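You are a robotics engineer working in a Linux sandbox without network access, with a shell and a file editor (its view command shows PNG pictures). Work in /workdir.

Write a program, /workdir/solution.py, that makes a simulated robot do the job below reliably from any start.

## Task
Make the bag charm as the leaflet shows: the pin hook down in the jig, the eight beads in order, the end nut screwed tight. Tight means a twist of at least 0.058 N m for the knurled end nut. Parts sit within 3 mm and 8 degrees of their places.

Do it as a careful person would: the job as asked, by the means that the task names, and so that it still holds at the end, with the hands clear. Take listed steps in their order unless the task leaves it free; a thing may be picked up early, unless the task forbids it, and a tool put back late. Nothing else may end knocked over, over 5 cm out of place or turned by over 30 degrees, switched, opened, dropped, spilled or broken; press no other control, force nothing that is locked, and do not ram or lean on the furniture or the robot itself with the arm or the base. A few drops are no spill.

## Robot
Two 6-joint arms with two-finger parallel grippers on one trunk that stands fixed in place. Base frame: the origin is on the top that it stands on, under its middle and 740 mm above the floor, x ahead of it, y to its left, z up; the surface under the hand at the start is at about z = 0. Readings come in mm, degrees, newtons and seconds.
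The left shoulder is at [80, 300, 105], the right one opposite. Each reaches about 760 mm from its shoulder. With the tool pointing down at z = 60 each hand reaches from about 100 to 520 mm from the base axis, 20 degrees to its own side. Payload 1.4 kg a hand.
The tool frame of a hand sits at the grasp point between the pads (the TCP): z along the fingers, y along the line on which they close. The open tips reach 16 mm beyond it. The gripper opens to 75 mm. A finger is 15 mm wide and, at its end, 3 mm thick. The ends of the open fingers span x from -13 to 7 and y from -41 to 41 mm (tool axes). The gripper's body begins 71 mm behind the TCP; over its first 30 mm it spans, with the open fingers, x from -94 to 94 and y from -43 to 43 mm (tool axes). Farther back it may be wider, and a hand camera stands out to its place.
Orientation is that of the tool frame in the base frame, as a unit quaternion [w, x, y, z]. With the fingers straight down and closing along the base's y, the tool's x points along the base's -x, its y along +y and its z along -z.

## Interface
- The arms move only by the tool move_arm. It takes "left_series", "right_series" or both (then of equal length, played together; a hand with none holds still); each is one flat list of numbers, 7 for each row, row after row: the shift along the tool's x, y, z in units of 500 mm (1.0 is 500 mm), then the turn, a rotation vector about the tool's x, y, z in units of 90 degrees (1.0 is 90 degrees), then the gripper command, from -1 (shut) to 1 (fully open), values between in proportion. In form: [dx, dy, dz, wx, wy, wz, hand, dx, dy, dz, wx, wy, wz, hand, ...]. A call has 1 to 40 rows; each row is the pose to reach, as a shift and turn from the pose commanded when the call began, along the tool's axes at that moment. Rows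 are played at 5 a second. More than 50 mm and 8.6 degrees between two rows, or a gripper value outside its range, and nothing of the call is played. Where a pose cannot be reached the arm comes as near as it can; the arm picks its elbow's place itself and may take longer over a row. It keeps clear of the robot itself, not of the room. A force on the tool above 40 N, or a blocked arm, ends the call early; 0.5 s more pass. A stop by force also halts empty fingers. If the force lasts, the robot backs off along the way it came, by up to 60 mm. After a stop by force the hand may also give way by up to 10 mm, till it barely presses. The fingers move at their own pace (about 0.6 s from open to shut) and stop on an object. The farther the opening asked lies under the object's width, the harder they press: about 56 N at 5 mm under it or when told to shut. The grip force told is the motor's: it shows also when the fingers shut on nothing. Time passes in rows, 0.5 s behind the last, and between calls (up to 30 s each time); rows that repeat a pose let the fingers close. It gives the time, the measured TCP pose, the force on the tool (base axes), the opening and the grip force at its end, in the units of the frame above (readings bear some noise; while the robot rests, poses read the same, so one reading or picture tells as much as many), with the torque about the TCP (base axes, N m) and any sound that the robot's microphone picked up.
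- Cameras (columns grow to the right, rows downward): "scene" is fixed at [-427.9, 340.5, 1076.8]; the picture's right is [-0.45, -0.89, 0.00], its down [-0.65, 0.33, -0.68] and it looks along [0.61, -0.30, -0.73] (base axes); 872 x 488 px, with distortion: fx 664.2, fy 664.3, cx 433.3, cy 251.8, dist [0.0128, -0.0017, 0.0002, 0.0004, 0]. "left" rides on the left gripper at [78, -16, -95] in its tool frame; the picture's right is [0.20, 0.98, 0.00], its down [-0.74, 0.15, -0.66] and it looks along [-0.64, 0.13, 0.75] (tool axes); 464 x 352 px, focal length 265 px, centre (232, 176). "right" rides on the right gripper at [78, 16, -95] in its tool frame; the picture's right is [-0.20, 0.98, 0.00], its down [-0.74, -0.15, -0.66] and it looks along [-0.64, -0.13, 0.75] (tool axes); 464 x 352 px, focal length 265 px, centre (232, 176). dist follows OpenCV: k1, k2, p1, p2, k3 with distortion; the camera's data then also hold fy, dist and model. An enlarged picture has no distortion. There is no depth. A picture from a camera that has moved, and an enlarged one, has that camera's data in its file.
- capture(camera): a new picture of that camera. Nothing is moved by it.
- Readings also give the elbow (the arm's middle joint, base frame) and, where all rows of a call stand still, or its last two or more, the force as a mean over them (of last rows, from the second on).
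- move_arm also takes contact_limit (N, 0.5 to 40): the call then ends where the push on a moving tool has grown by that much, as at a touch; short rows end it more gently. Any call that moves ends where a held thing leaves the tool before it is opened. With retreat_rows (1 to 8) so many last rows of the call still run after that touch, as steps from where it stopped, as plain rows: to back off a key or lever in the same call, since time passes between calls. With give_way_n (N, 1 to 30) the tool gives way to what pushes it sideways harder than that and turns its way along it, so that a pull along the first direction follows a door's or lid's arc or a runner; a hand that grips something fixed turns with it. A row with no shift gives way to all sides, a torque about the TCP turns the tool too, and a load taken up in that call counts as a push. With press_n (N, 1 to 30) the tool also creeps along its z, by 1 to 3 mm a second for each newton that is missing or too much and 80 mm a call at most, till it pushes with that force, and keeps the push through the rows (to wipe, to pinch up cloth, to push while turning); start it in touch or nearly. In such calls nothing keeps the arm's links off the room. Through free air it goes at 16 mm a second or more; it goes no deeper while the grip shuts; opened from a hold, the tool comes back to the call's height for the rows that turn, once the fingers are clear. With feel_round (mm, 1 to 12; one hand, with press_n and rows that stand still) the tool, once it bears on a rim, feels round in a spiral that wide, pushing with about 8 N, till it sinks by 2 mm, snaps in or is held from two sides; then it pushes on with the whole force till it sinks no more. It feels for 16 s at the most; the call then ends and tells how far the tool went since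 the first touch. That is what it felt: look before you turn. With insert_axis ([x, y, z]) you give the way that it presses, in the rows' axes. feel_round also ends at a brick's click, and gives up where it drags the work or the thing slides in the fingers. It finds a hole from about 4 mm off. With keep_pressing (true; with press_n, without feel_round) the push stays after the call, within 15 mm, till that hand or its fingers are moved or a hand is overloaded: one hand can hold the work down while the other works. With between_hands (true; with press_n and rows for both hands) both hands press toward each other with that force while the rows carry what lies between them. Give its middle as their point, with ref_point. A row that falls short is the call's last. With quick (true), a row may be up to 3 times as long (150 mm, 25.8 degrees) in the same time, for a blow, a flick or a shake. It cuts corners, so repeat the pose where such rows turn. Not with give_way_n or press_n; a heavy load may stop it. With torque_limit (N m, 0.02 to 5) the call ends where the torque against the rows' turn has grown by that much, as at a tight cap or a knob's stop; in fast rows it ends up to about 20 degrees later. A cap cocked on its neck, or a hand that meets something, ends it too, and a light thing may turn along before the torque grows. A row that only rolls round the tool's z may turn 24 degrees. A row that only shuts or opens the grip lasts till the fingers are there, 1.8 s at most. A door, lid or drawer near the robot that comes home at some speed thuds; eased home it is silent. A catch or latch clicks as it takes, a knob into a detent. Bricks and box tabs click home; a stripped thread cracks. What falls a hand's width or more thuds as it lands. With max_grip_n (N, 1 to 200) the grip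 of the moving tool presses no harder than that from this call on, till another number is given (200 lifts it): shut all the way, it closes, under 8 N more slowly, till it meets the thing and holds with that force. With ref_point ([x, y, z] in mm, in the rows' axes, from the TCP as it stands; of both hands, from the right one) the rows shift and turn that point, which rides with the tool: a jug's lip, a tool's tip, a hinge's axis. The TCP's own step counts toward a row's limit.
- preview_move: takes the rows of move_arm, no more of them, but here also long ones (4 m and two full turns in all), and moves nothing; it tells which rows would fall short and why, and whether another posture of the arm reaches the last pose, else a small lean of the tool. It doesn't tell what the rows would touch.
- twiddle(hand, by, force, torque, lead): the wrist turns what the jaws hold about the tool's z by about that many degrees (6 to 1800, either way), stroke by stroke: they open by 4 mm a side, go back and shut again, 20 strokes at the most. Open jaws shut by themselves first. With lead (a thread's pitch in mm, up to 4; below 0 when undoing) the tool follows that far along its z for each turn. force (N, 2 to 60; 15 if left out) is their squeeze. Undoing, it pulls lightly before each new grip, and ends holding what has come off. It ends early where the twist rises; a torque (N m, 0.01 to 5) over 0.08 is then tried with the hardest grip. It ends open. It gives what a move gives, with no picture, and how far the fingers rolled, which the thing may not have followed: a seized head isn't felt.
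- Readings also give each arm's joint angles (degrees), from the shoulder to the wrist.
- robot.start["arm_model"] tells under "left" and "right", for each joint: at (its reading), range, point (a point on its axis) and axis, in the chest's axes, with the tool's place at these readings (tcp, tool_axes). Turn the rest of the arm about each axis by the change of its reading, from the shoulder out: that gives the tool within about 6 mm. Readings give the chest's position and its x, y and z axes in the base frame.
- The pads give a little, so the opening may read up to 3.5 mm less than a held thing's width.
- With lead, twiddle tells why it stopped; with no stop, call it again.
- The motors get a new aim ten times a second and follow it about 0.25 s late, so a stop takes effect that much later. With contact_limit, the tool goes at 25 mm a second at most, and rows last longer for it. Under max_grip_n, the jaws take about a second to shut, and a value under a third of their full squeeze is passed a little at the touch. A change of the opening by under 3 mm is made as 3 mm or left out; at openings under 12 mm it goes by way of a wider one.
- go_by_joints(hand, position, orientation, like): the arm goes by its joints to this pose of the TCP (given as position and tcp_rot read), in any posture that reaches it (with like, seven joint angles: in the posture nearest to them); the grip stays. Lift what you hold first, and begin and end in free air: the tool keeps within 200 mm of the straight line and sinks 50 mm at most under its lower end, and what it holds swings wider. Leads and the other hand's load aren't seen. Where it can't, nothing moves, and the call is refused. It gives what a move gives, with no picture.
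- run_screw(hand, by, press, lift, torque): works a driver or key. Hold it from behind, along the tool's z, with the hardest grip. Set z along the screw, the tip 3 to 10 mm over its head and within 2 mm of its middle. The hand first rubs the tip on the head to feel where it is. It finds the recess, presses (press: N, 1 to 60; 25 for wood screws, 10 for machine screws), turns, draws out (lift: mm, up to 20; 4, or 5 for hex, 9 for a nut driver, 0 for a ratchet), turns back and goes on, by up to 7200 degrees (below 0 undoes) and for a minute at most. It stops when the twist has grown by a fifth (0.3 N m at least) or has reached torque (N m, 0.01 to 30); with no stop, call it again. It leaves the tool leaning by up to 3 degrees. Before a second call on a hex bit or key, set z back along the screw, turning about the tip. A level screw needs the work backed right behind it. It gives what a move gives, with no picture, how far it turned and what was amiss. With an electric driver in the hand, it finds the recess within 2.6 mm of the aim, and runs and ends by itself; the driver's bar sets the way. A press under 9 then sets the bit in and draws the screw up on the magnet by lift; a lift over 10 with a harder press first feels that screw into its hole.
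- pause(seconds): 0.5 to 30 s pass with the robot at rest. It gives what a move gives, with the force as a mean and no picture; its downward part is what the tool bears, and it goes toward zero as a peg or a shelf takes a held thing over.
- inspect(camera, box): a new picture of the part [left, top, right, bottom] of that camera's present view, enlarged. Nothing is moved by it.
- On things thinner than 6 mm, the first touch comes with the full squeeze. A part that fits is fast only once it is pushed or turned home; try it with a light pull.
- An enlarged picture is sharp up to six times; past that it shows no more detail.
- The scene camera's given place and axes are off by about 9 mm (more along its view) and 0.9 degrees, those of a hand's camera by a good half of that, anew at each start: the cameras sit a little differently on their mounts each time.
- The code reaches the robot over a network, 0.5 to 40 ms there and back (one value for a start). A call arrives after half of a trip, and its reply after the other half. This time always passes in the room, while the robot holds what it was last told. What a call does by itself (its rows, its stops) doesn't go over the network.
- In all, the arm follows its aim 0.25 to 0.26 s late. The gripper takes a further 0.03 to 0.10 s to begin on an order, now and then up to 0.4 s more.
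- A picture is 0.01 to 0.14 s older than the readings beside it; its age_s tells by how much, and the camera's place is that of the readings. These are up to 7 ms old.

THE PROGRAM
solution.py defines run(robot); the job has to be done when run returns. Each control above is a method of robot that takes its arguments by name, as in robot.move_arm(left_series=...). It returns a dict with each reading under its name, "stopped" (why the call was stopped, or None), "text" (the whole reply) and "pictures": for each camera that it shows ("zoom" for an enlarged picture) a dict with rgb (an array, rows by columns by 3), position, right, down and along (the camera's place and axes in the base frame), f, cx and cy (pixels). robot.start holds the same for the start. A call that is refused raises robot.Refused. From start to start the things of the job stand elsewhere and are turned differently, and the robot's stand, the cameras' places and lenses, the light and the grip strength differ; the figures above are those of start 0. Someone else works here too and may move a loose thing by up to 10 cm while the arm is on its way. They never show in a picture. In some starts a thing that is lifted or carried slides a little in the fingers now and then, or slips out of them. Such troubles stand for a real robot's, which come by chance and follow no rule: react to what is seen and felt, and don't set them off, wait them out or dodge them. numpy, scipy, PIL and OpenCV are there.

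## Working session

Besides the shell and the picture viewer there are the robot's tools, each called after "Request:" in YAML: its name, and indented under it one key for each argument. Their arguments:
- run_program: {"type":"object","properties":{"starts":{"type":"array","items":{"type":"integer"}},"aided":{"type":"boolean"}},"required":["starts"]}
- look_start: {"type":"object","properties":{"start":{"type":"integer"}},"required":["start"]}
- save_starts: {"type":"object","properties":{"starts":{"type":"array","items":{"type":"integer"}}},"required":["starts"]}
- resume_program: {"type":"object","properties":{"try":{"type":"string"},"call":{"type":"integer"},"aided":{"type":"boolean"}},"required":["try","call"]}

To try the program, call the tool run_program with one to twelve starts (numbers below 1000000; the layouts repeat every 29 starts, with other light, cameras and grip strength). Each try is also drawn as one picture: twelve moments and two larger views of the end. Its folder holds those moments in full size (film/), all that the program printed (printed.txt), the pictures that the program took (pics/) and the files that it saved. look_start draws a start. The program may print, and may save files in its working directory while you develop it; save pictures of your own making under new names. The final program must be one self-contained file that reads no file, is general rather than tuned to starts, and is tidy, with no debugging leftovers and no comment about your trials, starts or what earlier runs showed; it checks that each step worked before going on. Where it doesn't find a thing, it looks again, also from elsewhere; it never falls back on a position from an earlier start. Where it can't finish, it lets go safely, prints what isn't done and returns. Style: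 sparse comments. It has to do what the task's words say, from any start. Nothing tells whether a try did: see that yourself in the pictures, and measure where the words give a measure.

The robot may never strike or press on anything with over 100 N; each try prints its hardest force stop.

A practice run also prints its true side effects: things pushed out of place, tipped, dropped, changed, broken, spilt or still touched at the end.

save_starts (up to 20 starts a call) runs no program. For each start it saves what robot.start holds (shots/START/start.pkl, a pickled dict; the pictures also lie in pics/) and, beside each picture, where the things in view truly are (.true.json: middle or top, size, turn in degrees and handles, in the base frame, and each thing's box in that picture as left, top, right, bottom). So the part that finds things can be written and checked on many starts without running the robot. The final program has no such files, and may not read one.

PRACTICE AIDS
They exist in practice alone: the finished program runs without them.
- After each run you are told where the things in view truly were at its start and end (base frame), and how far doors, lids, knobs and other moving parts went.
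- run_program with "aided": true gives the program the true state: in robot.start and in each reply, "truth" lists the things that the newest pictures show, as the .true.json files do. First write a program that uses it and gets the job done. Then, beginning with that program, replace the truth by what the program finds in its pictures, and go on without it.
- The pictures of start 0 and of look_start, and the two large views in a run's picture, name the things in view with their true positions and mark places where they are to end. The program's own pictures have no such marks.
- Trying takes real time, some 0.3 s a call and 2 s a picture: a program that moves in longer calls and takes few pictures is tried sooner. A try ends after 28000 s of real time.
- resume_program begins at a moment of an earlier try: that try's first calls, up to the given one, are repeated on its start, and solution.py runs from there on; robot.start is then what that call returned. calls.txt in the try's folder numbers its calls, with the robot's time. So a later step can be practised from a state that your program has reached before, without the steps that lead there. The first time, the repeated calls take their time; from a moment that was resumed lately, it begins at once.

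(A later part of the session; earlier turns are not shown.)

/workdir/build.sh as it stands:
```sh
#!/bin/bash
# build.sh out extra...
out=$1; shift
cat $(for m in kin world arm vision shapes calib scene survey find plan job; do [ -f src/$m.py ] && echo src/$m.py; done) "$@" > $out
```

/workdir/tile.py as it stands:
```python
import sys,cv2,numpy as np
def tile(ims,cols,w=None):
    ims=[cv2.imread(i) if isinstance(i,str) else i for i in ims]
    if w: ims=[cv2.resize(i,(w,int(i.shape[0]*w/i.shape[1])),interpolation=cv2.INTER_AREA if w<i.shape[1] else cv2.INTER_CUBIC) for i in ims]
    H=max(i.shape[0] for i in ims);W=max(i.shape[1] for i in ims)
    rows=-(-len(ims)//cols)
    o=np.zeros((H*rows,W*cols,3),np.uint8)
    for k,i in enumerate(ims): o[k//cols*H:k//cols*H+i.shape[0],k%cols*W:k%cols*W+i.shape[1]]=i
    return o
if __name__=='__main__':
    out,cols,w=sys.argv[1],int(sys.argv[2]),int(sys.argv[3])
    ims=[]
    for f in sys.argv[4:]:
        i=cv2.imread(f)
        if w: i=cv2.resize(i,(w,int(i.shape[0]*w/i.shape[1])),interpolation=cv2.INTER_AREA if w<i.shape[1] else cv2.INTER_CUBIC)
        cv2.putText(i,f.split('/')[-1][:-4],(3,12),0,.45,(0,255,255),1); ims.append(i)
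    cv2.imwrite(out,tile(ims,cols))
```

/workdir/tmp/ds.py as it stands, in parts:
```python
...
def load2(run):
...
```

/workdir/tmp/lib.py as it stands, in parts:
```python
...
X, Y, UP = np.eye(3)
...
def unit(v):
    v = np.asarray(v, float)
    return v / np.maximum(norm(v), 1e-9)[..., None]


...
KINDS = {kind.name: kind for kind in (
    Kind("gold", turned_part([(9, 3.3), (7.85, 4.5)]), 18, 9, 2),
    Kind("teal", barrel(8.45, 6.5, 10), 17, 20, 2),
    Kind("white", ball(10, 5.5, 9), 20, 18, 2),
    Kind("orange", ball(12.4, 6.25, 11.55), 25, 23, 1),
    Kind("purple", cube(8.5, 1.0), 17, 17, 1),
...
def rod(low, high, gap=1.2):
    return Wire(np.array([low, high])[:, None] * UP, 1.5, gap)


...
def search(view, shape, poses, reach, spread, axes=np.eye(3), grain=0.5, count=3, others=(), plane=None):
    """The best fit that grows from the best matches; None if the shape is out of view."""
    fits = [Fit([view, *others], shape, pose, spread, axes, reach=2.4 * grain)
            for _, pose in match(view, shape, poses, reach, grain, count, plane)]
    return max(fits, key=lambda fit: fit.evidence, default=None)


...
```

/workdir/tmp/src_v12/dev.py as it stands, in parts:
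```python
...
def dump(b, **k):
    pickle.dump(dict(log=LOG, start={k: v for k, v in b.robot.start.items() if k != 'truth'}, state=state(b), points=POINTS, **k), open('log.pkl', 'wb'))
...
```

View /workdir/tmp/o.png

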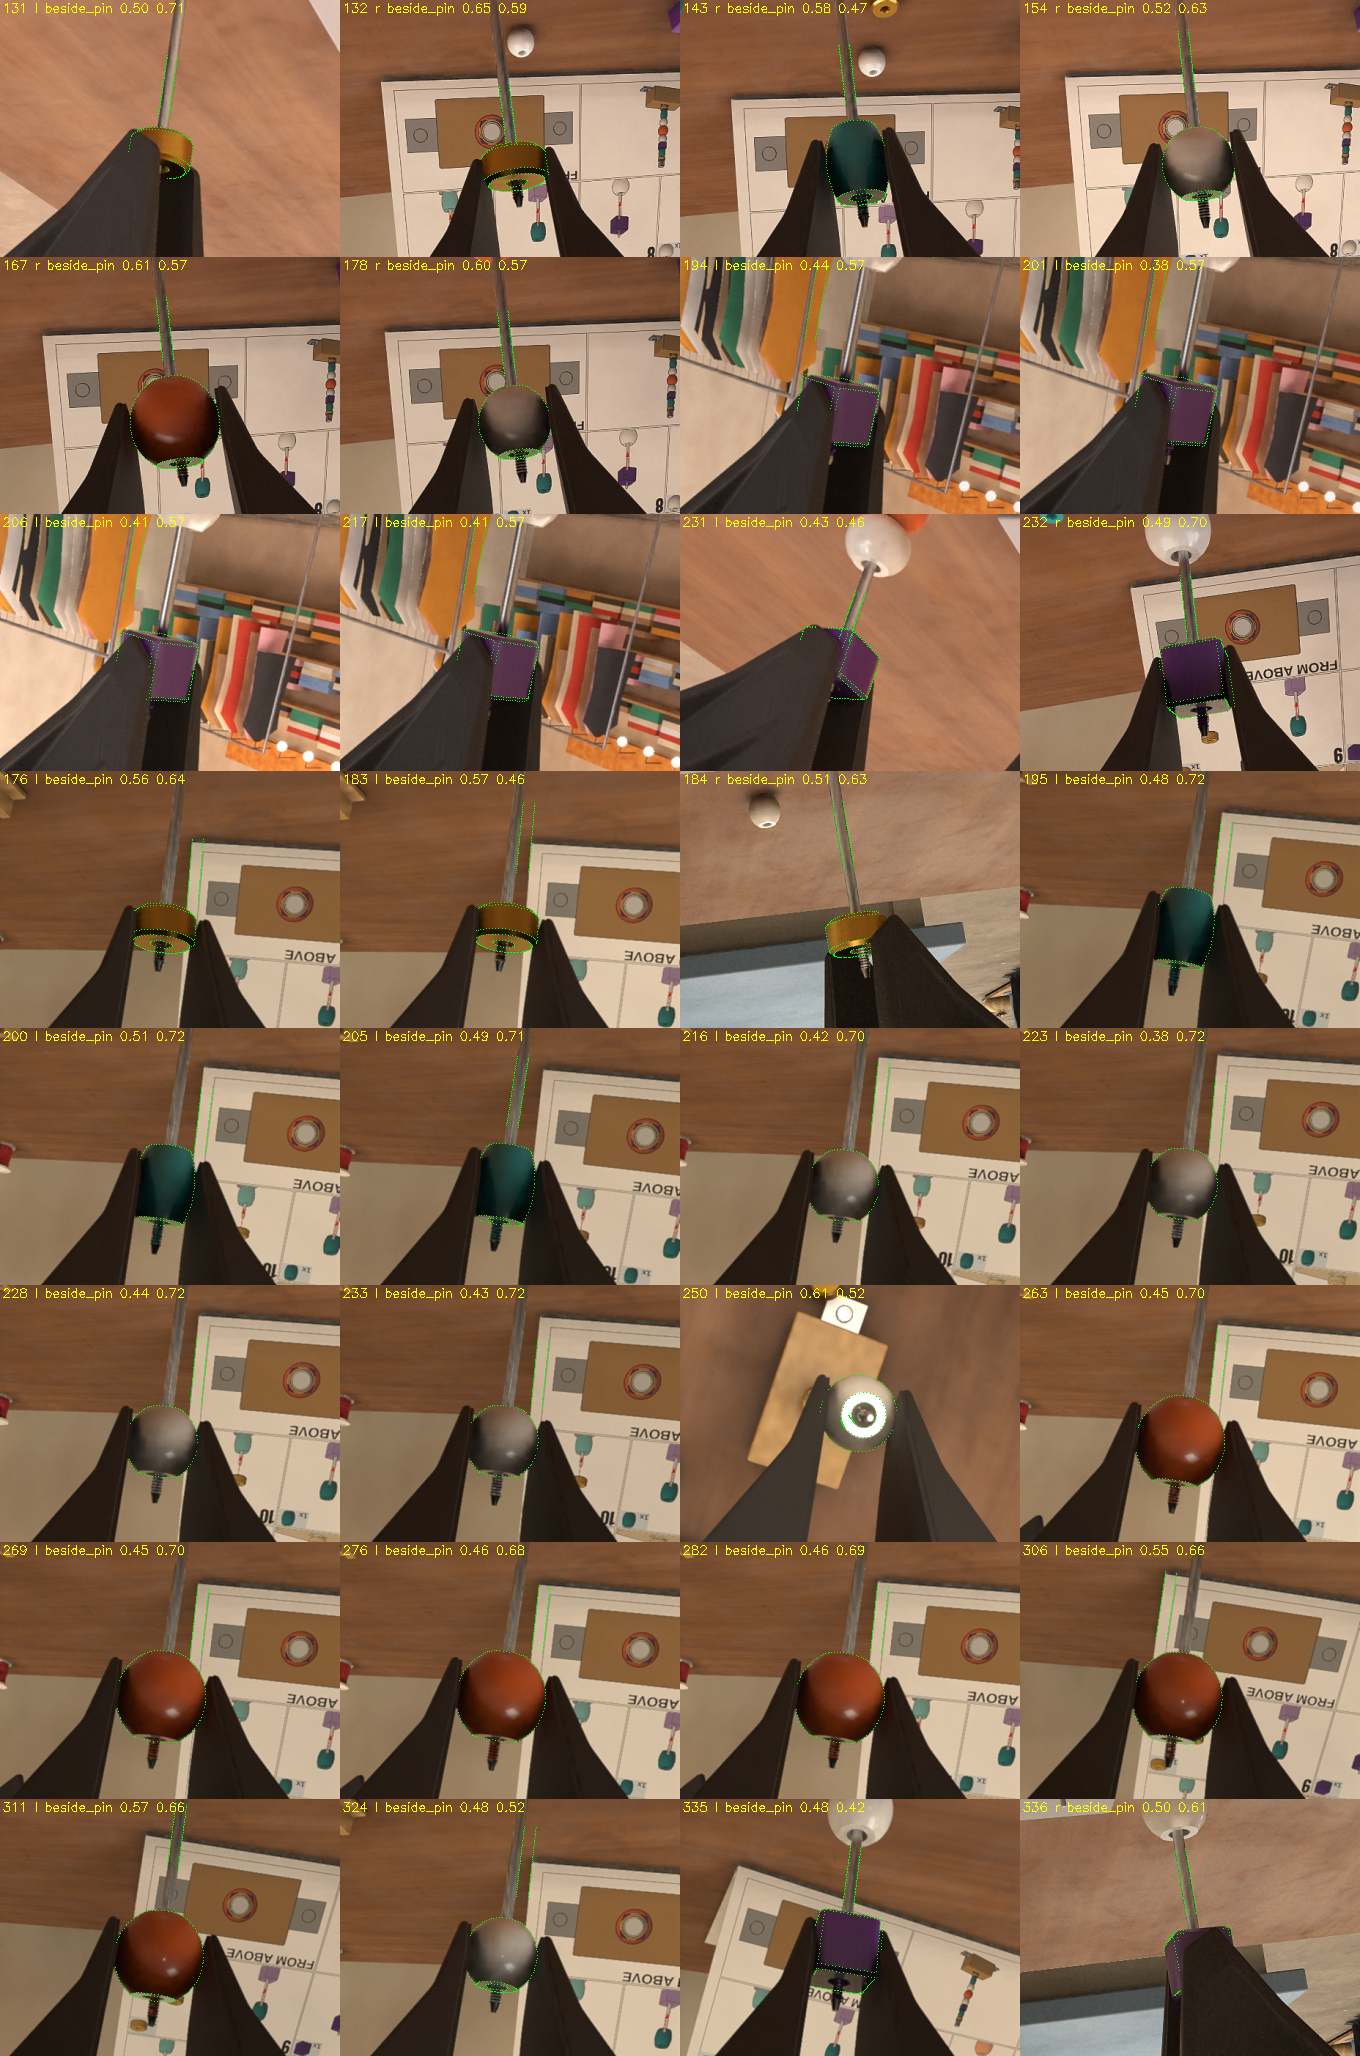

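```bash
cd /workdir; cat tmp/ds.py | head -80; grep -n "^class Fit" -A75 src/*.py | cut -d- -f3- | head -130; grep -n "^def search" -A32 src/*.py | cut -d- -f3-; grep -n "^def rod" -A12 src/*.py | cut -d- -f3-
```

```text
import sys,pickle,json,time,types,glob;sys.path.insert(0,'/workdir');sys.path.insert(0,'/workdir/tmp')
from tile import tile
from lib import *
import lib
np.set_printoptions(precision=2,suppress=True,linewidth=200)
RUNS={int(r.split('start')[1]):r for r in glob.glob('/workdir/runs/00[78]_start*')}
NAME={'gold':'gold','teal':'teal','white':'white','large':'orange','purple':'purple','knurled':'nut','pink':'pink','green':'green','black':'black'}
def things(s):
    T=[]
    for c in ('scene','left','right'):
        for t in json.load(open(f'/workdir/shots/{s%29}/pics/000_{c}.true.json'))['things']:
            if not any(u['name']==t['name'] and u['centre']==t['centre'] for u in T): T.append(t)
    return T
def truth(s):
    T=things(s)
    return [(NAME[t['name'].split()[0]],np.array(t['centre']),t['tilt'],t['yaw']) for t in T if t['name'].split()[0] in NAME]
def load(s):
    D=pickle.load(open(RUNS[s]+'/log.pkl','rb'))
    b=Bench(types.SimpleNamespace(start=D['start'])); cams={c.side:c for c in b.cameras}; V=[]
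    for e in D['log']:
        if e['tag']=='survey': b.note_table(cams[e['side']],cv2.imdecode(e['png'],1))
    for e in D['log']:
        v=View.__new__(View); v.camera=cams[e['side']]; v.table=np.median(b.tables[e['side']],0); v.rgb=cv2.imdecode(e['png'],1); v.f=e['f']; v.centre=e['centre']; v.size=np.array(v.rgb.shape[1::-1]); v.joints=e['joints']; v.fields={}
        v.hands=[]
        for arm,(c,r) in zip(b.arms.values(),e['arms']):
            op=e.get('opening',75); H=hand_spheres(arm.side,op)[:,:3]; C=c[:len(H)]
            R=Rotation.align_vectors(C-C.mean(0),H-H.mean(0))[0].as_matrix(); p=C.mean(0)-R@H.mean(0)
            v.hands.append((arm,v.joints if arm is v.camera else ik(arm.side,p,R)[0],op))
        v.update(); v.e=e; v.tag=e['tag']; V.append(v)
    b.leaflet,_=find_leaflet([V[0]]); b.leaflet_doubt=30
    return b,V
def draw(v,shape,pose,im=None,col=(0,255,0),k=1):
    if im is None: im=cv2.resize(v.rgb[...,::-1],None,fx=k,fy=k,interpolation=cv2.INTER_CUBIC)
    for u in seen_edges(v,shape,pose)[1]*k: im[int(u[1]):int(u[1])+1+(k>1),int(u[0]):int(u[0])+1+(k>1)]=col
    return im
def crop(im,uv,r,w=200):
    return cv2.resize(cv2.getRectSubPix(im,(int(2*r),int(2*r)),(float(uv[0]),float(uv[1]))),(w,w),interpolation=cv2.INTER_CUBIC)
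def rough(s):
    b,V=load(s)
    b.tips=[t for t in [fingertip(v,v.e['s']) for v in V if v.tag=='finger' and v.e['s']] if t]
    blobs=[(v,k,uv) for v in V if v.tag in('tile','survey') for k,uv,_ in colour_blobs(v,b.hidden(v))]
    beads=calibrate_roughly(b.cameras,blobs,b.tips)
    for v in V: v.update()
    return b,V,beads
def fine(b,V,beads,use_truth=None,dist=False):
    S=[]
    for v in V:
        if v.tag not in('blob','tile'): continue
        for k,m in beads:
            p=m.state[:3]
            if not v.inside(v.project(p),14*v.f/v.depth(p)): continue
            poses=[(p,spin(2,a*DEG)) for a in (np.arange(0,90,10) if k.name in('purple','green') else [0])]
            f=search(v,k.shape,poses,6,[20,20,20,.01,.01,1] if v.tag=='blob' else [5,5,5,.01,.01,1],count=2)
            if f is None or f.score<.35: continue
            s=Sighting(v,m,v.project(f.p),.5,distance=norm(f.p-v.eye) if dist and v.tag=='blob' else None); s.view=v; s.fit=f; s.kind=k; S.append(s)
    for k,m in beads: m.level=rest_level(k,m.state[2]-2); m.doubt=.5
    adjust(b.cameras,S,b.tips)
    for v in V: v.update()
    return S
def cal(s):
    b,V=load(s); C=pickle.load(open(f'/workdir/tmp/cal{s}.pkl','rb'))
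    for c,e in zip(b.cameras,C['errors']): c.errors=e
    for v in V: v.update()
    return b,V,C
def load2(run):
    D=pickle.load(open(glob.glob(f'/workdir/runs/{run}')[0]+'/log.pkl','rb')); S=D['state']
    b=Bench(types.SimpleNamespace(start=D['start'])); cams={c.side:c for c in b.cameras}; V=[]
    for c,e in zip(b.cameras,S['errors']): c.errors=e
    b.leaflet,b.leaflet_doubt,b.boards,b.jig,b.rest,b.tables=[S[k] for k in('leaflet','doubt','boards','jig','rest','tables')]
    b.parts=[Part(KINDS[k],(p,R)) for k,p,R in S['parts']]
    for e in D['log']:
        v=View.__new__(View); v.camera=cams[e['side']]; v.table=e['table']; v.rgb=cv2.imdecode(e['png'],1); v.f=e['f']; v.centre=e['centre']; v.size=np.array(v.rgb.shape[1::-1]); v.joints=e['joints']; v.fields={}
        v.hands=[(cams[s],q,o) for s,q,o in e['hands']]; v.update(); v.e=e; v.tag=e['tag']; V.append(v)
    b.D=D
    return b,V
def bgr(v): return v.rgb[...,::-1].copy()
def restore(b,S):
    for c,e in zip(b.cameras,S['errors']): c.errors=e
    b.leaflet,b.leaflet_doubt,b.boards,b.jig,b.rest,b.tables=[S[k] for k in('leaflet','doubt','boards','jig','rest','tables')]
    b.parts=[Part(KINDS[k],(p,R)) for k,p,R in S['parts']]
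src/shapes.py:283:class Fit:
    """A shape's pose, fitted to the edges in some views.

    It is held to the prior pose by spread: shifts and turns along and about the given axes.
    """

    def __init__(self, views, shape, pose, spread, axes=np.eye(3), prior=None, reach=1.2):
        self.p, self.R = pose
        prior = pose if prior is None else prior
        hold = np.kron(np.eye(2), axes.T) / np.asarray(spread, float)[:, None]
        for share in (1, 1, 0.6, 0.4, 0.25, 0.2, 0.2):
            rows, wants = [hold], [-hold @ np.r_[self.p - prior[0], rotvec(self.R @ prior[1].T)]]
            support, facings, self.shown = [], [np.zeros((10, 2))], 0.0
            for view in views:
                points, uv, normals, shown = seen_edges(view, shape, self.pose)
                if len(points) < 8:
                    continue
                scale = view.f / view.depth(points)
                span = max(2.0, reach * share * scale.mean())
                offset, clear = edge_offsets(view, uv, normals, span)
                push = np.c_[normals, -np.sum(normals * (uv - view.centre), 1) / view.f] @ view.axes.T
                weight = np.sqrt(clear / (1 + (offset / (0.35 * span)) ** 2)) / max(1.0, 0.12 * scale.mean())
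                rows.append(np.c_[push, np.cross(points - self.p, push)] * (scale * weight)[:, None])
                wants.append(offset * weight)
                facing = np.sum(sample(edge_field(view, 1), uv + offset[:, None] * normals) * doubled(normals), 1)
                support.append(np.maximum(facing, 0) * np.exp(-(offset / max(1.0, 0.2 * scale.mean())) ** 2))
                facings.append(doubled(normals))
                self.shown = max(self.shown, shown)
            rows = np.concatenate(rows)
            self.doubt = np.linalg.inv(rows.T @ rows)
            change = self.doubt @ (rows.T @ np.concatenate(wants))
            self.p, self.R = self.p + change[:3], turn(change[3:]) @ self.R
        support = np.concatenate([np.zeros(10)] + support)
        self.one_sided = norm(support @ np.concatenate(facings)) / (support.sum() + 1e-9)
        self.score, self.evidence = support.mean(), (support - 0.3).sum()

    @property
    def pose(self):
        return self.p, self.R


def search(view, shape, poses, reach, spread, axes=np.eye(3), grain=0.5, count=3, others=(), plane=None):
    """The best fit that grows from the best matches; None if the shape is out of view."""
    fits = [Fit([view, *others], shape, pose, spread, axes, reach=2.4 * grain)
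            for _, pose in match(view, shape, poses, reach, grain, count, plane)]
    return max(fits, key=lambda fit: fit.evidence, default=None)
src/shapes.py:324:def search(view, shape, poses, reach, spread, axes=np.eye(3), grain=0.5, count=3, others=(), plane=None):
    """The best fit that grows from the best matches; None if the shape is out of view."""
    fits = [Fit([view, *others], shape, pose, spread, axes, reach=2.4 * grain)
            for _, pose in match(view, shape, poses, reach, grain, count, plane)]
    return max(fits, key=lambda fit: fit.evidence, default=None)
src/shapes.py:185:def rod(low, high, gap=1.2):
    return Wire(np.array([low, high])[:, None] * UP, 1.5, gap)


SHANK = Group(DISC, rod(COLLAR + 2, PIN_TIP - 10), Raised(POINT, PIN_TIP))
PIN_ENDS = Group(HOOK, DISC, rod(COLLAR + 2, PIN_TIP - 10, 4.0), Raised(POINT, PIN_TIP))
PIN = Kind("pin", Group(HOOK, SHANK), 3, PIN_TIP, 1)
FINGER = np.array([(-0.2, -2, -0.9), (-11, -2, -0.9), (0.5, -2, -14), (-22.5, -2, -14), (0, -0.1, 0), (0, 1, 0),
                   (-0.1, 1.2, -0.9), (1, 2.8, -14), (-21, 2.8, -14), (-11, 1.2, -0.9)])


def behind_fingers(eye, points, pose, opening):
    """Which points the fingers or body of a hand at this pose hide from the eye."""
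```

```bash
cd /workdir && sed -n 1,330p src/scene.py
```

```text
# --------------------------------------------------------------- the bench

class Part:
    def __init__(self, kind, pose):
        self.kind, (self.p, self.R) = kind, pose
        self.placed = False

    @property
    def pose(self):
        return self.p, self.R

    def spheres(self):
        return np.array([[0, 0, 0, 0.6 * max(self.kind.width, self.kind.height)]])

    def distance(self, points):
        x, y, z = np.moveaxis((points - self.p) @ self.R, -1, 0)
        half = self.kind.width / 2
        if self.kind.square:
            return to_box(np.stack([x, y, z], -1), 0, 0.0, half)
        d = np.stack([np.hypot(x, y) - half + 2, np.abs(z) - self.kind.height / 2 + 2], -1)
        return norm(np.maximum(d, 0)) + np.minimum(d.max(-1), 0) - 2


class Pin(Part):
    def __init__(self, pose):
        super().__init__(PIN, pose)

    def spheres(self):
        return np.array([(0, 0, z, 9) for z in np.arange(-19, PIN_TIP, 16)])

    def at(self, z):
        return self.p + z * self.R[:, 2]

    def distance(self, points):
        hook = to_box((points - self.p) @ self.R, -12.5 * UP, 0.0, np.array([8.8, 6, 15.5]))
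        return np.minimum(hook, to_rod(points, self.p, self.at(PIN_TIP), 1.5))


def to_fixture(points, pose, boxes):
    """Distance to boxes (x, y, half length, half width, height) that stand on the table."""
    local = (points - pose[0]) @ pose[1]
    return np.min([to_box(local, np.array([x, y, 0]), 0.0, np.array(half)) for x, y, *half in boxes], 0)


BOARD_BOXES = [(0, 0, 85, 60, 10)] + [(x, y, 1.5, 1.5, 16) for x in (-55, 0, 55) for y in (-30, 30)]
CLUTTER_TOP = 85.0
WALL = 535.0        # how far behind the jig the wall runs, on the leaflet's side
JIG_BOXES = [(0, 0, 40, 25, JIG_TOP), (0, 0, 62, 13, 3), (-51, 0, 5, 5, 6), (51, 0, 5, 5, 6)]
REST_BOXES = [(0, 0, 65, 20, 6), (-50, 0, 5, 20, 25), (50, 0, 5, 20, 25)]


def coarse_spheres(side, q):
    centres, radii = arm_spheres(*chain(side, q), hand_spheres(side, 75))
    keep = (radii > 8) | (np.arange(len(radii)) % 5 == 0)
    return centres[..., keep, :], radii[keep]


def between_arms(side, q, others_q):
    """How far two arms are from where the robot's own guard would keep them apart."""
    (centres, radii), (others, sizes) = coarse_spheres(side, q), coarse_spheres(OTHER[side], others_q)
    return ((norm(centres[..., None, :] - others) - sizes).min(-1) - radii).min(-1) - 52


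def leeway(arm, q, other=None, daring=0.0):
    """How far the arm is from where the robot's own guard, going by the motors' angles, would halt it."""
    centres, radii = coarse_spheres(arm.side, q)
    hand, reach = centres[..., :-10, :], radii[:-10] - daring
    gaps = [to_rod(centres, *post) - radii - margin + min(daring, 20) for post, margin in zip(POSTS, (20, 16))]
    gaps += [to_rod(hand, *post) - reach - 28 for post in POSTS[2:]] + [to_feet(hand) - reach - 16]
    gaps.append((norm(hand[..., None, :] - centres[..., None, -3:, :]) - radii[-3:]).min(-1) - reach - 10)
    wrist = chain(arm.side, q)[0][..., 3:4, :] - shoulder(arm.side)
    gaps.append(np.sum(wrist * (spin(2, q[..., :1]) @ X), -1) - 45)     # the arm is singular over its shoulder
    column = shoulder(arm.side) * [1, -1, 1]
    gaps.append(to_rod(centres, column, column + 180 * UP, 40) - radii - 48 + daring)
    apart = between_arms(arm.side, q, other.joints) + daring if other else np.inf
    return np.minimum(np.concatenate(gaps, -1).min(-1), apart)


class Bench:
    """The cameras, the arms and what is known of the things on the table."""

    def __init__(self, robot):
        self.robot = robot
        self.arms = {side: Arm(robot, side) for side in SIDE}
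        self.scene = FixedCamera(robot.start["pictures"]["scene"])
        self.cameras = [self.scene] + list(self.arms.values())
        self.tables = {}
        for camera in self.cameras:
            self.note_table(camera, robot.start["pictures"][camera.side]["rgb"])
        self.leaflet, self.leaflet_doubt = None, 0.0
        self.boards, self.jig, self.rest, self.clutter = [], None, None, None
        self.pin, self.parts, self.views = None, [], []
        self.grasp, self.tight, self.daring = None, False, 0.0
        self.setbacks, self.rng = 0, np.random.default_rng(0)

    def whim(self, count=None):
        """Noise on merits that grows with the setbacks in a step, so that it is not tried the same way again."""
        return self.rng.normal(0, 0.08 * min(max(self.setbacks - 1, 0), 4), count)

    def other(self, arm):
        return self.arms[OTHER[arm.side]]

    def add(self, part):
        if part.kind is PIN:
            self.pin = part
        else:
            self.parts.append(part)

    def remove(self, part):
        self.pin = None if part is self.pin else self.pin
        self.parts = [other for other in self.parts if other is not part]

    def charm(self):
        """The parts that are in place, from the pin up."""
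        return [part for part in [self.pin] + self.parts if part is not None and part.placed]

    def stack_top(self):
        """How far up the pin the beads reach."""
        return COLLAR + sum(part.kind.height for part in self.charm()[1:] if part.kind is not NUT)

    def levels(self, low):
        """The shapes and heights of the collar and the parts on the pin that reach above low."""
        parts = [(part.kind, (part.p - self.pin.p)[2]) for part in self.charm()[1:]]
        return [(DISC, 0.0)] * bool(low < COLLAR) + [(kind.shape, z) for kind, z in parts if z + kind.height / 2 > low]

    def note_table(self, camera, rgb):
        colour = table_colour(rgb)
        if colour is not None:
            self.tables.setdefault(camera.side, []).append(colour)

    def make_view(self, camera, picture):
        seen = self.tables.get(camera.side) or sum(self.tables.values(), [])
        view = View(camera, picture, np.median(seen, 0))
        view.hands = [(arm, view.joints if arm is camera else arm.joints, arm.opening) for arm in self.arms.values()]
        view.update()
        return view

    def capture(self, camera):
        picture = self.robot.capture(camera=camera.side)["pictures"][camera.side]
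        self.note_table(camera, picture["rgb"])
        return self.make_view(camera, picture)

    def zoom(self, camera, uv, factor):
        size = np.array(self.robot.start["pictures"][camera.side]["rgb"].shape[1::-1])
        half = size / (2 * np.clip(factor, 1, 6))
        uv = np.clip(uv, half, size - half)
        box = np.r_[uv - half, uv + half].round(2).tolist()
        return self.make_view(camera, self.robot.inspect(camera=camera.side, box=box)["pictures"]["zoom"])

    def close_up(self, camera, place, radius):
        """An enlarged picture of what lies within radius of a place."""
        picture = self.robot.start["pictures"][camera.side]
        eye, axes = camera.camera_pose(camera.joints)
        v = (place - eye) @ axes
        uv = v[:2] / v[2] * picture["f"] + [picture["cx"], picture["cy"]]
        return self.zoom(camera, uv, len(picture["rgb"]) / 2 / (radius * picture["f"] * norm(v) / v[2] ** 2))

    def robot_mask(self, view):
        """The pixels in which the robot may show."""
        mask = np.zeros(view.rgb.shape[:2], bool)
        for arm, q, opening in view.hands:
            mask |= paint_spheres(view, *arm.spheres(q, opening))
        for a, b, radius in POSTS:
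            mask |= paint_spheres(view, np.linspace(a, b, int(norm(b - a) / 25) + 2), np.full(99, radius))
        if view.camera is self.scene:
            dark = cv2.blur(view.rgb[..., 0], (5, 5)) < 0.6 * np.exp(view.table[0])
            size = int(view.f / 35)
            mask |= cv2.dilate(cv2.erode(dark.astype(np.uint8), np.ones((size, size))), np.ones((2 * size,) * 2)) > 0
        return mask

    def hidden(self, view):
        return self.robot_mask(view) | paint_hull(view, leaflet_points(*self.leaflet, self.leaflet_doubt / 2))

    def note_leaflet(self, views, doubt):
        self.leaflet, self.leaflet_doubt = find_leaflet(views, [self.robot_mask(view) for view in views]), doubt

    def fixtures(self):
        found = [(board, BOARD_BOXES) for board in self.boards] + [(self.jig, JIG_BOXES), (self.rest, REST_BOXES)]
        return [(pose, boxes) for pose, boxes in found if pose is not None]

    def ground(self, p):
        """The level of what lies under a point."""
        under = [boxes[0][4] for pose, boxes in self.fixtures() if to_fixture(p * [1, 1, 0], pose, boxes[:1]) < 0]
        return max(under, default=0.0)

    def distance(self, points, without=()):
        """From points to the nearest thing that is not an arm."""
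        foot, yaw = self.leaflet
        slide = spin(2, yaw) @ X * self.leaflet_doubt
        d = [to_leaflet(points, foot + s * slide, yaw) - self.leaflet_doubt / 4 for s in (-1, 1)]
        floor = CLUTTER_TOP if self.clutter is None else 0
        d = np.min(d + [to_feet(points, 20.0 if self.daring < 20 else 3.0), points[..., 2] - floor], 0)
        if self.jig is not None:
            centre, R = self.jig
            d = np.minimum(d, WALL - (points - centre) @ R[:, 1] * np.sign((foot - centre) @ R[:, 1]))
        low = points[..., 2] < 90
        for pose, boxes in self.fixtures():
            if not any(pose is thing for thing in without):
                near = low & (norm(points - pose[0]) < 190)
                d[near] = np.minimum(d[near], to_fixture(points[near], pose, boxes))
        if self.clutter is not None and self.daring < 20 and not any(self.clutter is thing for thing in without):
            d = np.minimum(d, np.hypot(Mosaic.at(self.clutter, points), np.maximum(points[..., 2] - CLUTTER_TOP, 0)))
        for thing in self.parts + [self.pin]:
            if thing is not None and not any(thing is other for other in without):
                near = norm(points - thing.p) < (260 if thing is self.pin else 90)
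                d[near] = np.minimum(d[near], thing.distance(points[near]))
        return d

    def clearance(self, arm, q, opening=None, without=()):
        """The least gap between the arm and anything else: as it is, or empty at the given opening."""
        if opening is None:
            hand = np.r_[hand_spheres(arm.side, max(arm.opening, arm.grip)), arm.load]
        else:
            hand = hand_spheres(arm.side, opening)
        centres, radii = arm_spheres(*arm.links(q), hand)
        room = (self.distance(centres[..., :-3, :], without) - 1.15 * radii[:-3]).min(-1)
        other = None if any(self.other(arm) is thing for thing in without) else self.other(arm)
        if other:
            bulky = (radii > 8) | (np.arange(len(radii)) % 5 == 0)
            room = np.minimum(room, (self.to_arm(other, centres[..., bulky, :]) - radii[bulky]).min(-1) - 15)
        for refused in arm.refused:
            room = np.minimum(room, 8 * (np.abs(q - refused).max(-1) / DEG - 4))
        return np.minimum(room, 4 * leeway(arm, q, other, self.daring))

    def to_arm(self, arm, points, q=None):
        centres, radii = arm.spheres(arm.joints if q is None else q, arm.opening)
        bulky = (radii > 5) | (np.arange(len(radii)) % 5 == 0)
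        return (norm(points[..., None, :] - centres[bulky]) - radii[bulky]).min(-1)

    def sight(self, eyes, target, arms, without, skip):
        """How clear the lines from eyes to the target are: the least gap beside them, per distance from it."""
        steps = skip + np.array([0, 3, 7, 12, 20, 30, 45, 60, 80, 100, 125, 150, 180, 220, 270, 330, 400, 480])
        steps = np.minimum(steps, norm(eyes - target)[..., None] - 40)
        points = target + unit(eyes - target)[..., None, :] * steps[..., None]
        gaps = np.min([self.distance(points, without)] + [self.to_arm(arm, points) for arm in arms], 0)
        return (gaps / np.minimum(steps, 60)).min(-1)

    def make_room(self, arm, q, margin):
        """Parks the other arm if it is empty and in the way of these joint angles, or of any in a row of them."""
        other = self.other(arm)
        wanted = np.minimum(self.clearance(arm, q, without=[other]), margin)
        if not len(other.load) and (self.clearance(arm, q) < wanted).any():
            self.park(other, q)

    def way(self, arm, q, margin):
        return find_path(arm.joints, q, lambda qs: self.clearance(arm, qs), margin)

    def steer(self, arm, q, margin):
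        """Takes the arm to these joint angles if a way keeps the margin, slower on a tight one."""
        path = self.way(arm, q, margin)
        if path:
            arm.follow(path[1:], min(1.7 * margin, 36.0))
        return bool(path)

    def travel(self, arm, q, margin=22.0, grip=None):
        """Takes the arm to these joint angles and this grip; the other arm gives way if it has to."""
        if grip is not None and grip < arm.grip:
            arm.set_grip(grip)
        self.make_room(arm, q, margin)
        if not self.steer(arm, q, margin):
            if not len(self.other(arm).load):
                self.park(self.other(arm), q)
            if not any(self.steer(arm, q, share * margin) for share in (0.8, 0.5)):
                raise Trouble("no clear way for the arm")
        if grip is not None and grip > arm.grip:
            arm.set_grip(grip)

    def polar_pose(self, arm, inward, radius, height, swing, tilt):
        """Joints for a pose given about the shoulder (degrees), drawn in until it is clear; or None."""
        direction = -SIDE[arm.side] * inward * DEG
        radii = np.arange(radius, 130, -20.0)
        points = shoulder(arm.side) * [1, 1, 0] + radii[:, None] * (spin(2, direction) @ X) + height * UP
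        q, room = arm.reach(points, orient(direction - SIDE[arm.side] * swing * DEG, tilt * DEG))
        good = np.flatnonzero((room > 4) & (self.clearance(arm, q) > 18))
        return q[good[0]] if len(good) else None

    def park(self, arm, others_goal=None):
        """Folds the arm beside its foot, or else stretches it away, clear of where the other arm is to go."""
        other = self.other(arm)
        goals = np.reshape([] if others_goal is None else others_goal, (-1, 6))
        for radius, inward in itertools.product((190, 370), (-60, -80, -30, 0, 30, 60, -110, 90)):
            q = self.polar_pose(arm, inward, radius, 190, 0, 15 if radius < 300 else 25)
            if q is None:
                continue
            centres, radii = arm.spheres(q, arm.opening)
            if all((self.to_arm(other, centres, goal) - radii).min() > 65 for goal in goals):
                if np.abs(q - arm.joints).max() < 3 * DEG or self.steer(arm, q, 22.0) or self.steer(arm, q, 11.0):
                    return
                raise Trouble("no clear way for the arm")
        if len(goals):
            beside, alone = (leeway(other, goals, there, self.daring).min() for there in (arm, None))
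            if beside < min(-10, alone):
                other.refused.append(goals[-1])
                raise Trouble("the arms are in each other's way")

    def viewpoint(self, arm, target, merit, ranges, without, skip):
        """The merit of the best place for the arm's camera, how clear the sight is there, and its joint angles.

        Where room is short, the target may come to lie at a side of the picture.
        """
        other = self.other(arm)
        busy = len(other.load) > 0
        sides = (0, -0.62, 0.62) if busy or self.setbacks else 0
        heading, tilt, far, side = grid(np.arange(0, 360, 10) * DEG, np.arange(-20, 75, 10) * DEG, ranges, sides)
        R, (place, axes) = orient(heading, tilt), arm.camera_in_tool()
        way = np.einsum("nij,nj->ni", R @ axes, unit(side[:, None] * X + [0, -0.17, 1]))
        eye = target - far[:, None] * way
        q, room = arm.reach(eye - R @ place, R)
        keep = (room > 6) & ((eye - R @ place)[:, 2] > 60)
        keep[keep] = self.clearance(arm, q[keep], 75, [] if busy else [other]) > 22
        if not keep.any():
            return -np.inf, -1, None
        q, eye, far, way, side = q[keep], eye[keep], far[keep], way[keep], side[keep]
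        clear = np.minimum(self.sight(eye, target, [other] * busy, without, skip), 0.15)
        score = merit(-way) + 8 * clear - far / 700 - side ** 2 - 0.15 * np.abs(q - arm.joints).max(1) + self.whim(len(q))
        best = np.argsort(-score)[:40]
        if busy:
            score[best] += self.clearance(arm, np.linspace(arm.joints, q[best], 9)[1:-1], 75).min(0) > 5
        return score.max(), clear[score.argmax()], q[score.argmax()]

    def look(self, target, merit, ranges=(190, 240, 300, 370), without=(), skip=5.0, either=False):
        """Points an empty hand's camera at the target from the direction with most merit; gives that arm.

        The arm that is better placed is taken if it sees the target clearly, unless either is asked for.
        """
        options = {}
        for arm in sorted(self.arms.values(), key=lambda arm: abs(norm((target - shoulder(arm.side))[:2]) - 300)):
            if not len(arm.load) and (either or all(clear < 0.1 for _, clear, _ in options.values())):
```

```bash
cd /workdir && cat tmp/lib.py | head -3; ./build.sh tmp/lib.py; cat > tmp/t_beside.py <<'EOF'
from ds import *
import re
from multiprocessing import Pool
def one(d):
    run=d.split('/')[-1]
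    try: b,V=load2(run)
    except Exception as e: return []
    L=open(d+'/out.txt').read().split('\n'); out=[]; kind=None
    for l in L:
        m=re.search(r'STEP thread (\w+)',l)
        if m: kind=KINDS[m[1]]
        m=re.search(r'spot_held\(v(\d+) .*-> fit\(\[([^\]]*)\]',l)
        if not m or int(m[1])>=len(V) or V[int(m[1])].tag!='beside_pin' or kind is None: continue
        v=V[int(m[1])]; p=np.array(m[2].split(),float)
        below=rod(-kind.height/2-22,-kind.height/2-2,0.5); side=unit(np.cross(UP,v.eye-p)); sp=[5,5,5,.03,.03,.03]
        def f(at,reach):
            w=search(v,below,[(at,np.eye(3))],reach,sp,grain=0.3)
            return (w.score,abs((w.p-at)@side)) if w else (0,0)
        out.append((run,int(m[1]),*f(p,16),*f(p,2),*f(p+10*side,2),*f(p-10*side,2)))
    return out
if __name__=='__main__':
    D=sorted(sum([glob.glob('/workdir/runs/%03d_start*'%n) for n in (53,54,55,57,61)],[]))
    R=sum(Pool(6).map(one,D),[]); pickle.dump(R,open('/workdir/tmp/beside.pkl','wb'))
    A=np.array([r[2:] for r in R]); print(len(A))
    fa=(A[:,0]>.5)&(A[:,1]>6); print('alarms',fa.sum())
    for r,x in zip(R,fa):
        if x: print(r[0],r[1],np.round(r[2:],2))
    print('centred score pct',np.percentile(A[:,2],[1,5,10,25,50]))
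    print('background score pct',np.percentile(np.r_[A[:,4],A[:,6]],[25,50,75,90,95]))
EOF
cd tmp && time python t_beside.py
```

```text
"""Makes the beaded bag charm: pin into the jig, eight beads in order, end nut tight.

Lengths are in mm and angles in radians, unless a name or a call says degrees.
298
alarms 23
053_start302 307 [0.51 7.26 0.02 1.5  0.16 0.21 0.09 1.72]
054_start412 267 [ 0.6  14.84  0.08  1.29  0.21  0.3   0.46  0.83]
054_start412 274 [ 0.57 14.53  0.09  1.5   0.22  0.    0.48  0.6 ]
054_start412 279 [ 0.63 14.83  0.08  1.4   0.19  0.22  0.45  0.89]
054_start412 290 [ 0.61 14.36  0.08  1.99  0.18  0.26  0.46  0.39]
054_start425 263 [ 0.55 10.93  0.02  2.38  0.18  1.3   0.55  0.97]
054_start425 268 [0.55 9.8  0.02 1.82 0.16 0.31 0.55 0.19]
061_start1015 194 [ 0.57 11.    0.69  0.69  0.57  0.97  0.18  2.13]
061_start1015 201 [ 0.57 10.46  0.66  0.7   0.57  0.51  0.14  0.81]
061_start1015 206 [ 0.57 11.04  0.67  0.    0.57  1.07  0.13  0.79]
061_start1015 217 [ 0.57 11.12  0.66  0.06  0.57  1.14  0.14  1.7 ]
061_start1018 176 [0.62 7.21 0.66 0.1  0.   2.1  0.48 1.65]
061_start1018 195 [0.67 8.12 0.66 0.42 0.01 2.52 0.72 1.74]
061_start1018 200 [0.72 8.47 0.69 0.12 0.   1.84 0.69 1.62]
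061_start1018 216 [0.72 7.34 0.76 0.02 0.   1.69 0.62 3.29]
061_start1018 223 [0.72 8.   0.74 0.49 0.   1.39 0.72 2.05]
061_start1018 228 [0.72 8.15 0.74 0.29 0.   1.74 0.72 1.78]
061_start1018 233 [0.72 8.34 0.74 0.14 0.   2.03 0.72 1.68]
061_start1018 263 [0.7  8.04 0.68 0.39 0.   0.12 0.69 1.96]
061_start1018 269 [0.69 7.98 0.68 0.04 0.   2.1  0.65 2.04]
061_start1018 276 [0.69 8.38 0.64 0.33 0.   1.71 0.69 1.61]
061_start1018 282 [0.7  8.54 0.67 0.57 0.   0.8  0.7  1.46]
061_start1018 306 [0.67 6.48 0.64 0.15 0.44 0.29 0.29 3.69]
centred score pct [0.02 0.06 0.09 0.54 0.62]
background score pct [0.01 0.04 0.11 0.23 0.42]
real	0m40.921s
user	1m10.678s
sys	0m5.042s
```

```bash
cd /workdir && ls runs/060_start1019/film; awk 'NR>1{print}' runs/060_start1019/calls.txt | awk '{t=$2; if (t-pt>14) print $0, "gap", t-pt; pt=t}' | head -60; grep -n "pin was not found" -B42 -A6 src/find.py | cut -d- -f2- | head -150
```

```text
00_0s.png
01_49s.png
02_121s.png
03_213s.png
04_362s.png
05_570s.png
06_791s.png
07_1095s.png
08_1356s.png
09_1668s.png
10_1946s.png
11_2289s.png
128 102.2 s inspect gap 30
218 297.9 s move_arm gap 19.6
329 512.7 s move_arm gap 33.9
453 820.1 s move_arm gap 22.2
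564 1025.9 s move_arm gap 33.6
            continue
        p, R = lay_pin(bench, whole, max(fits, key=lambda fit: fit.score).pose)
        arm = bench.look(p, lambda ways: slanting([])(ways) - 2 * np.abs(ways @ R[:, 2] + 0.4),
                         without=[bench.pin], skip=12.0)
        near = bench.close_up(arm, p, 40)
        for reach in (12, 28):
            fit = search(near, SHANK, [(p, R)], reach, [3, 3, 3, 0.003, 0.01, 0.01], R[:, [2, 0, 1]])
            hook = fit and rolled([near], fit.pose)
            if hook and min(hook.score, fit.score) > 0.25 and abs(hook.R[:, 1] @ unit(near.eye - p)) > 0.2:
                bench.pin = Pin(lay_pin(bench, near, hook.pose))
                return True
    return False


def streaks(bench, views):
    """The middles and directions of thin straight streaks on the table, the plainest first."""
    found = []
    for view in views:
        mosaic = Mosaic([view], [bench.hidden(view)], 4)
        odd = mosaic.oddness() * cv2.erode(mosaic.seen.astype(np.uint8), np.ones((5, 5)))
        free = to_fixture(mosaic.places, bench.jig, JIG_BOXES) > 10
        found += mosaic.rectangles(odd * free, np.array([60, 2.6]), 3)
    lines = []
    for score, (p, R) in sorted(found, key=lambda line: -line[0]):
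        if score > 0.04 and all(norm(across(p - q, way)) > 15 or abs(R[:, 0] @ way) < 0.98 for q, way in lines):
            lines.append((p + 4 * UP, R[:, 0]))
    return lines


def find_pin(bench, near=None):
    if bench.pin is not None:
        near = bench.pin.at(60)
        if examine_pin(bench, near, unit(bench.pin.R[:, 2] * [1, 1, 0])):
            return
    elif near is None and bench.rest is not None:
        near = bench.rest[0] + PIN_RESTING * UP
        if examine_pin(bench, near, bench.rest[1][:, 0]):
            return
    bench.pin = None
    for views in fresh_views(bench, near):
        if any(examine_pin(bench, *line) for line in streaks(bench, views)[:4]):
            return
287:    raise Trouble("the pin was not found")
```

View /workdir/runs/060_start1019/film.png

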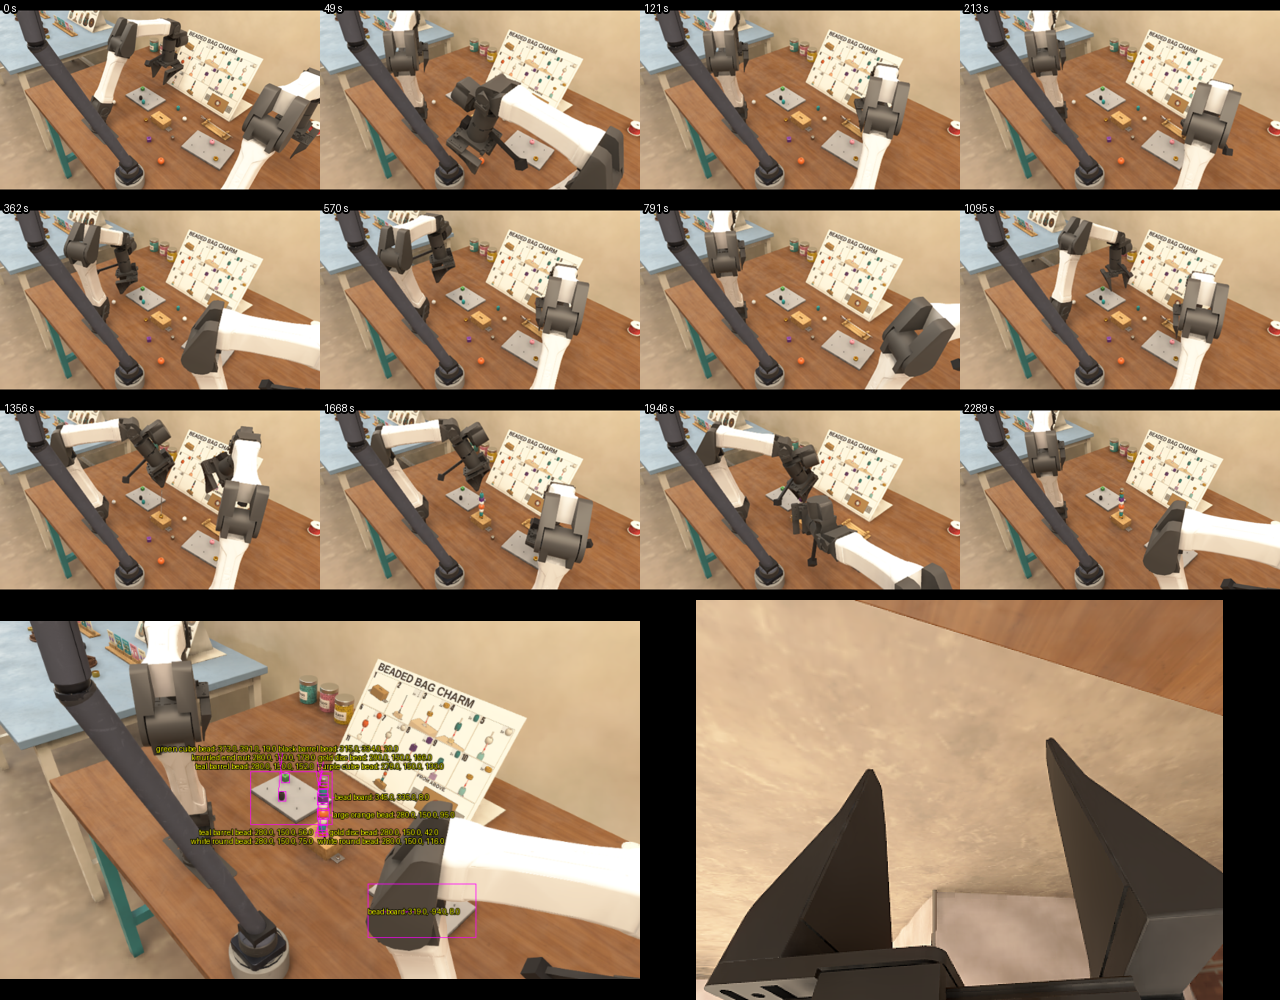

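```bash
cd /workdir && grep -n "^def lay_pin" -B22 -A48 src/find.py | cut -d- -f2-; sed -n 128,150p runs/060_start1019/calls.txt | tr '\n' ';'; ls runs/060_start1019/pics | grep png | sed -n 85,135p | tr '\n' ' '
```

```text
    """Yields ever wider sets of views: around the place where a thing was lost, then of the whole table."""
    if near is None:
        yield bench.views
    else:
        views = []
        for _ in range(3):
            arm = bench.look(near, slanting([unit(view.eye - near) for view in views]), (300, 370), skip=30.0)
            views.append(bench.capture(arm))
        yield views
    for poses in (OUTSKIRTS, SURVEY + OUTSKIRTS):
        views = list(look_round(bench, poses))
        yield views + scene_tiles(bench)


def find_part(bench, kind, near):
    for views in fresh_views(bench, near):
        part = hunt(bench, kind, views, near, 5)
        if part:
            return part
    raise Trouble(f"a {kind.name} part was not found")


211:def lay_pin(bench, view, pose):
    """The pose of a pin that shows like this and rests on its rest or on the ground."""
    p, R = pose
    uv = view.project(np.array([p, p + PIN_TIP * R[:, 2]]))
    ends = view.on_level(uv, PIN_RESTING)
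    if bench.rest is None or to_fixture(ends.mean(0) * [1, 1, 0], bench.rest, REST_BOXES[:1]) > 0:
        ends = np.array([view.on_level(at, bench.ground(view.on_level(at, 10)) + r) for at, r in zip(uv, (6, 1.3))])
    return ends[0], turn(np.cross(R[:, 2], unit(ends[1] - ends[0]))) @ R


def lying_pin(middle, way, roll):
    return middle - 60 * way, np.c_[UP, np.cross(way, UP), way] @ spin(2, roll)


def rolled(views, pose):
    """The fit of the hook at that turn about the pin's length at which it shows best."""
    p, R = pose
    fits = [Fit(views, HOOK, (p, R @ spin(2, roll * DEG)), [0.3] * 3 + [0.005, 0.005, 0.04], R, reach=0.8)
            for roll in range(-90, 90, 10)]
    return max(fits, key=lambda fit: fit.score)


def examine_pin(bench, middle, way):
    """Looks for the pin about a place, along a direction either way; notes its pose and tells whether it is there."""
    tried = []
    poses = [lying_pin(middle, spin(2, yaw * DEG) @ way * sense, roll)
             for yaw in np.arange(-6, 7, 1.5) for sense in (-1, 1) for roll in (0, np.pi / 2)]
    for _ in range(2):
        arm = bench.look(middle, lambda ways: slanting(tried)(ways) - np.abs(ways @ way), (300, 370), [bench.pin], 12.0)
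        whole = bench.close_up(arm, middle, 120)
        tried.append(unit(whole.eye - middle))
        fits = [search(whole, shape, poses, 40, [6, 6, 6, 0.05, 0.05, 0.05], grain=0.7, count=5)
                for shape in (PIN.shape, PIN_ENDS)]
        if None in fits:
            continue
        p, R = lay_pin(bench, whole, max(fits, key=lambda fit: fit.score).pose)
        arm = bench.look(p, lambda ways: slanting([])(ways) - 2 * np.abs(ways @ R[:, 2] + 0.4),
                         without=[bench.pin], skip=12.0)
        near = bench.close_up(arm, p, 40)
        for reach in (12, 28):
            fit = search(near, SHANK, [(p, R)], reach, [3, 3, 3, 0.003, 0.01, 0.01], R[:, [2, 0, 1]])
            hook = fit and rolled([near], fit.pose)
            if hook and min(hook.score, fit.score) > 0.25 and abs(hook.R[:, 1] @ unit(near.eye - p)) > 0.2:
                bench.pin = Pin(lay_pin(bench, near, hook.pose))
                return True
    return False


def streaks(bench, views):
128 102.2 s inspect;129 102.3 s inspect;130 106.9 s move_arm;131 106.9 s inspect;132 112.4 s move_arm;133 112.4 s inspect;134 115.3 s move_arm;135 115.3 s inspect;136 120.5 s move_arm;137 120.5 s inspect;138 122.5 s move_arm;139 122.5 s capture;140 125.5 s move_arm;141 125.5 s capture;142 130.4 s move_arm;143 130.4 s capture;144 136.6 s move_arm;145 136.6 s inspect;146 142.5 s move_arm;147 142.5 s inspect;148 145.2 s move_arm;149 145.2 s inspect;150 152.3 s move_arm;1021_zoom.png 1032_zoom.png 1033_zoom.png 1035_zoom.png 1039_zoom.png 103_right.png 1040_zoom.png 1047_zoom.png 104_zoom.png 1050_zoom.png 1053_zoom.png 1056_zoom.png 105_zoom.png 106_zoom.png 107_zoom.png 110_right.png 1114_zoom.png 1117_zoom.png 111_zoom.png 1121_zoom.png 112_zoom.png 1131_zoom.png 1134_zoom.png 1137_zoom.png 1138_zoom.png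 113_zoom.png 1142_zoom.png 1143_zoom.png 1147_zoom.png 1148_zoom.png 114_zoom.png 1156_zoom.png 115_zoom.png 1160_zoom.png 1163_zoom.png 1167_zoom.png 1178_zoom.png 117_right.png 1180_zoom.png 1181_zoom.png 1183_zoom.png 1186_zoom.png 1187_zoom.png 1189_zoom.png 118_zoom.png 1190_zoom.png 1192_zoom.png 1196_zoom.png 1197_zoom.png 119_zoom.png 1200_zoom.png 
```

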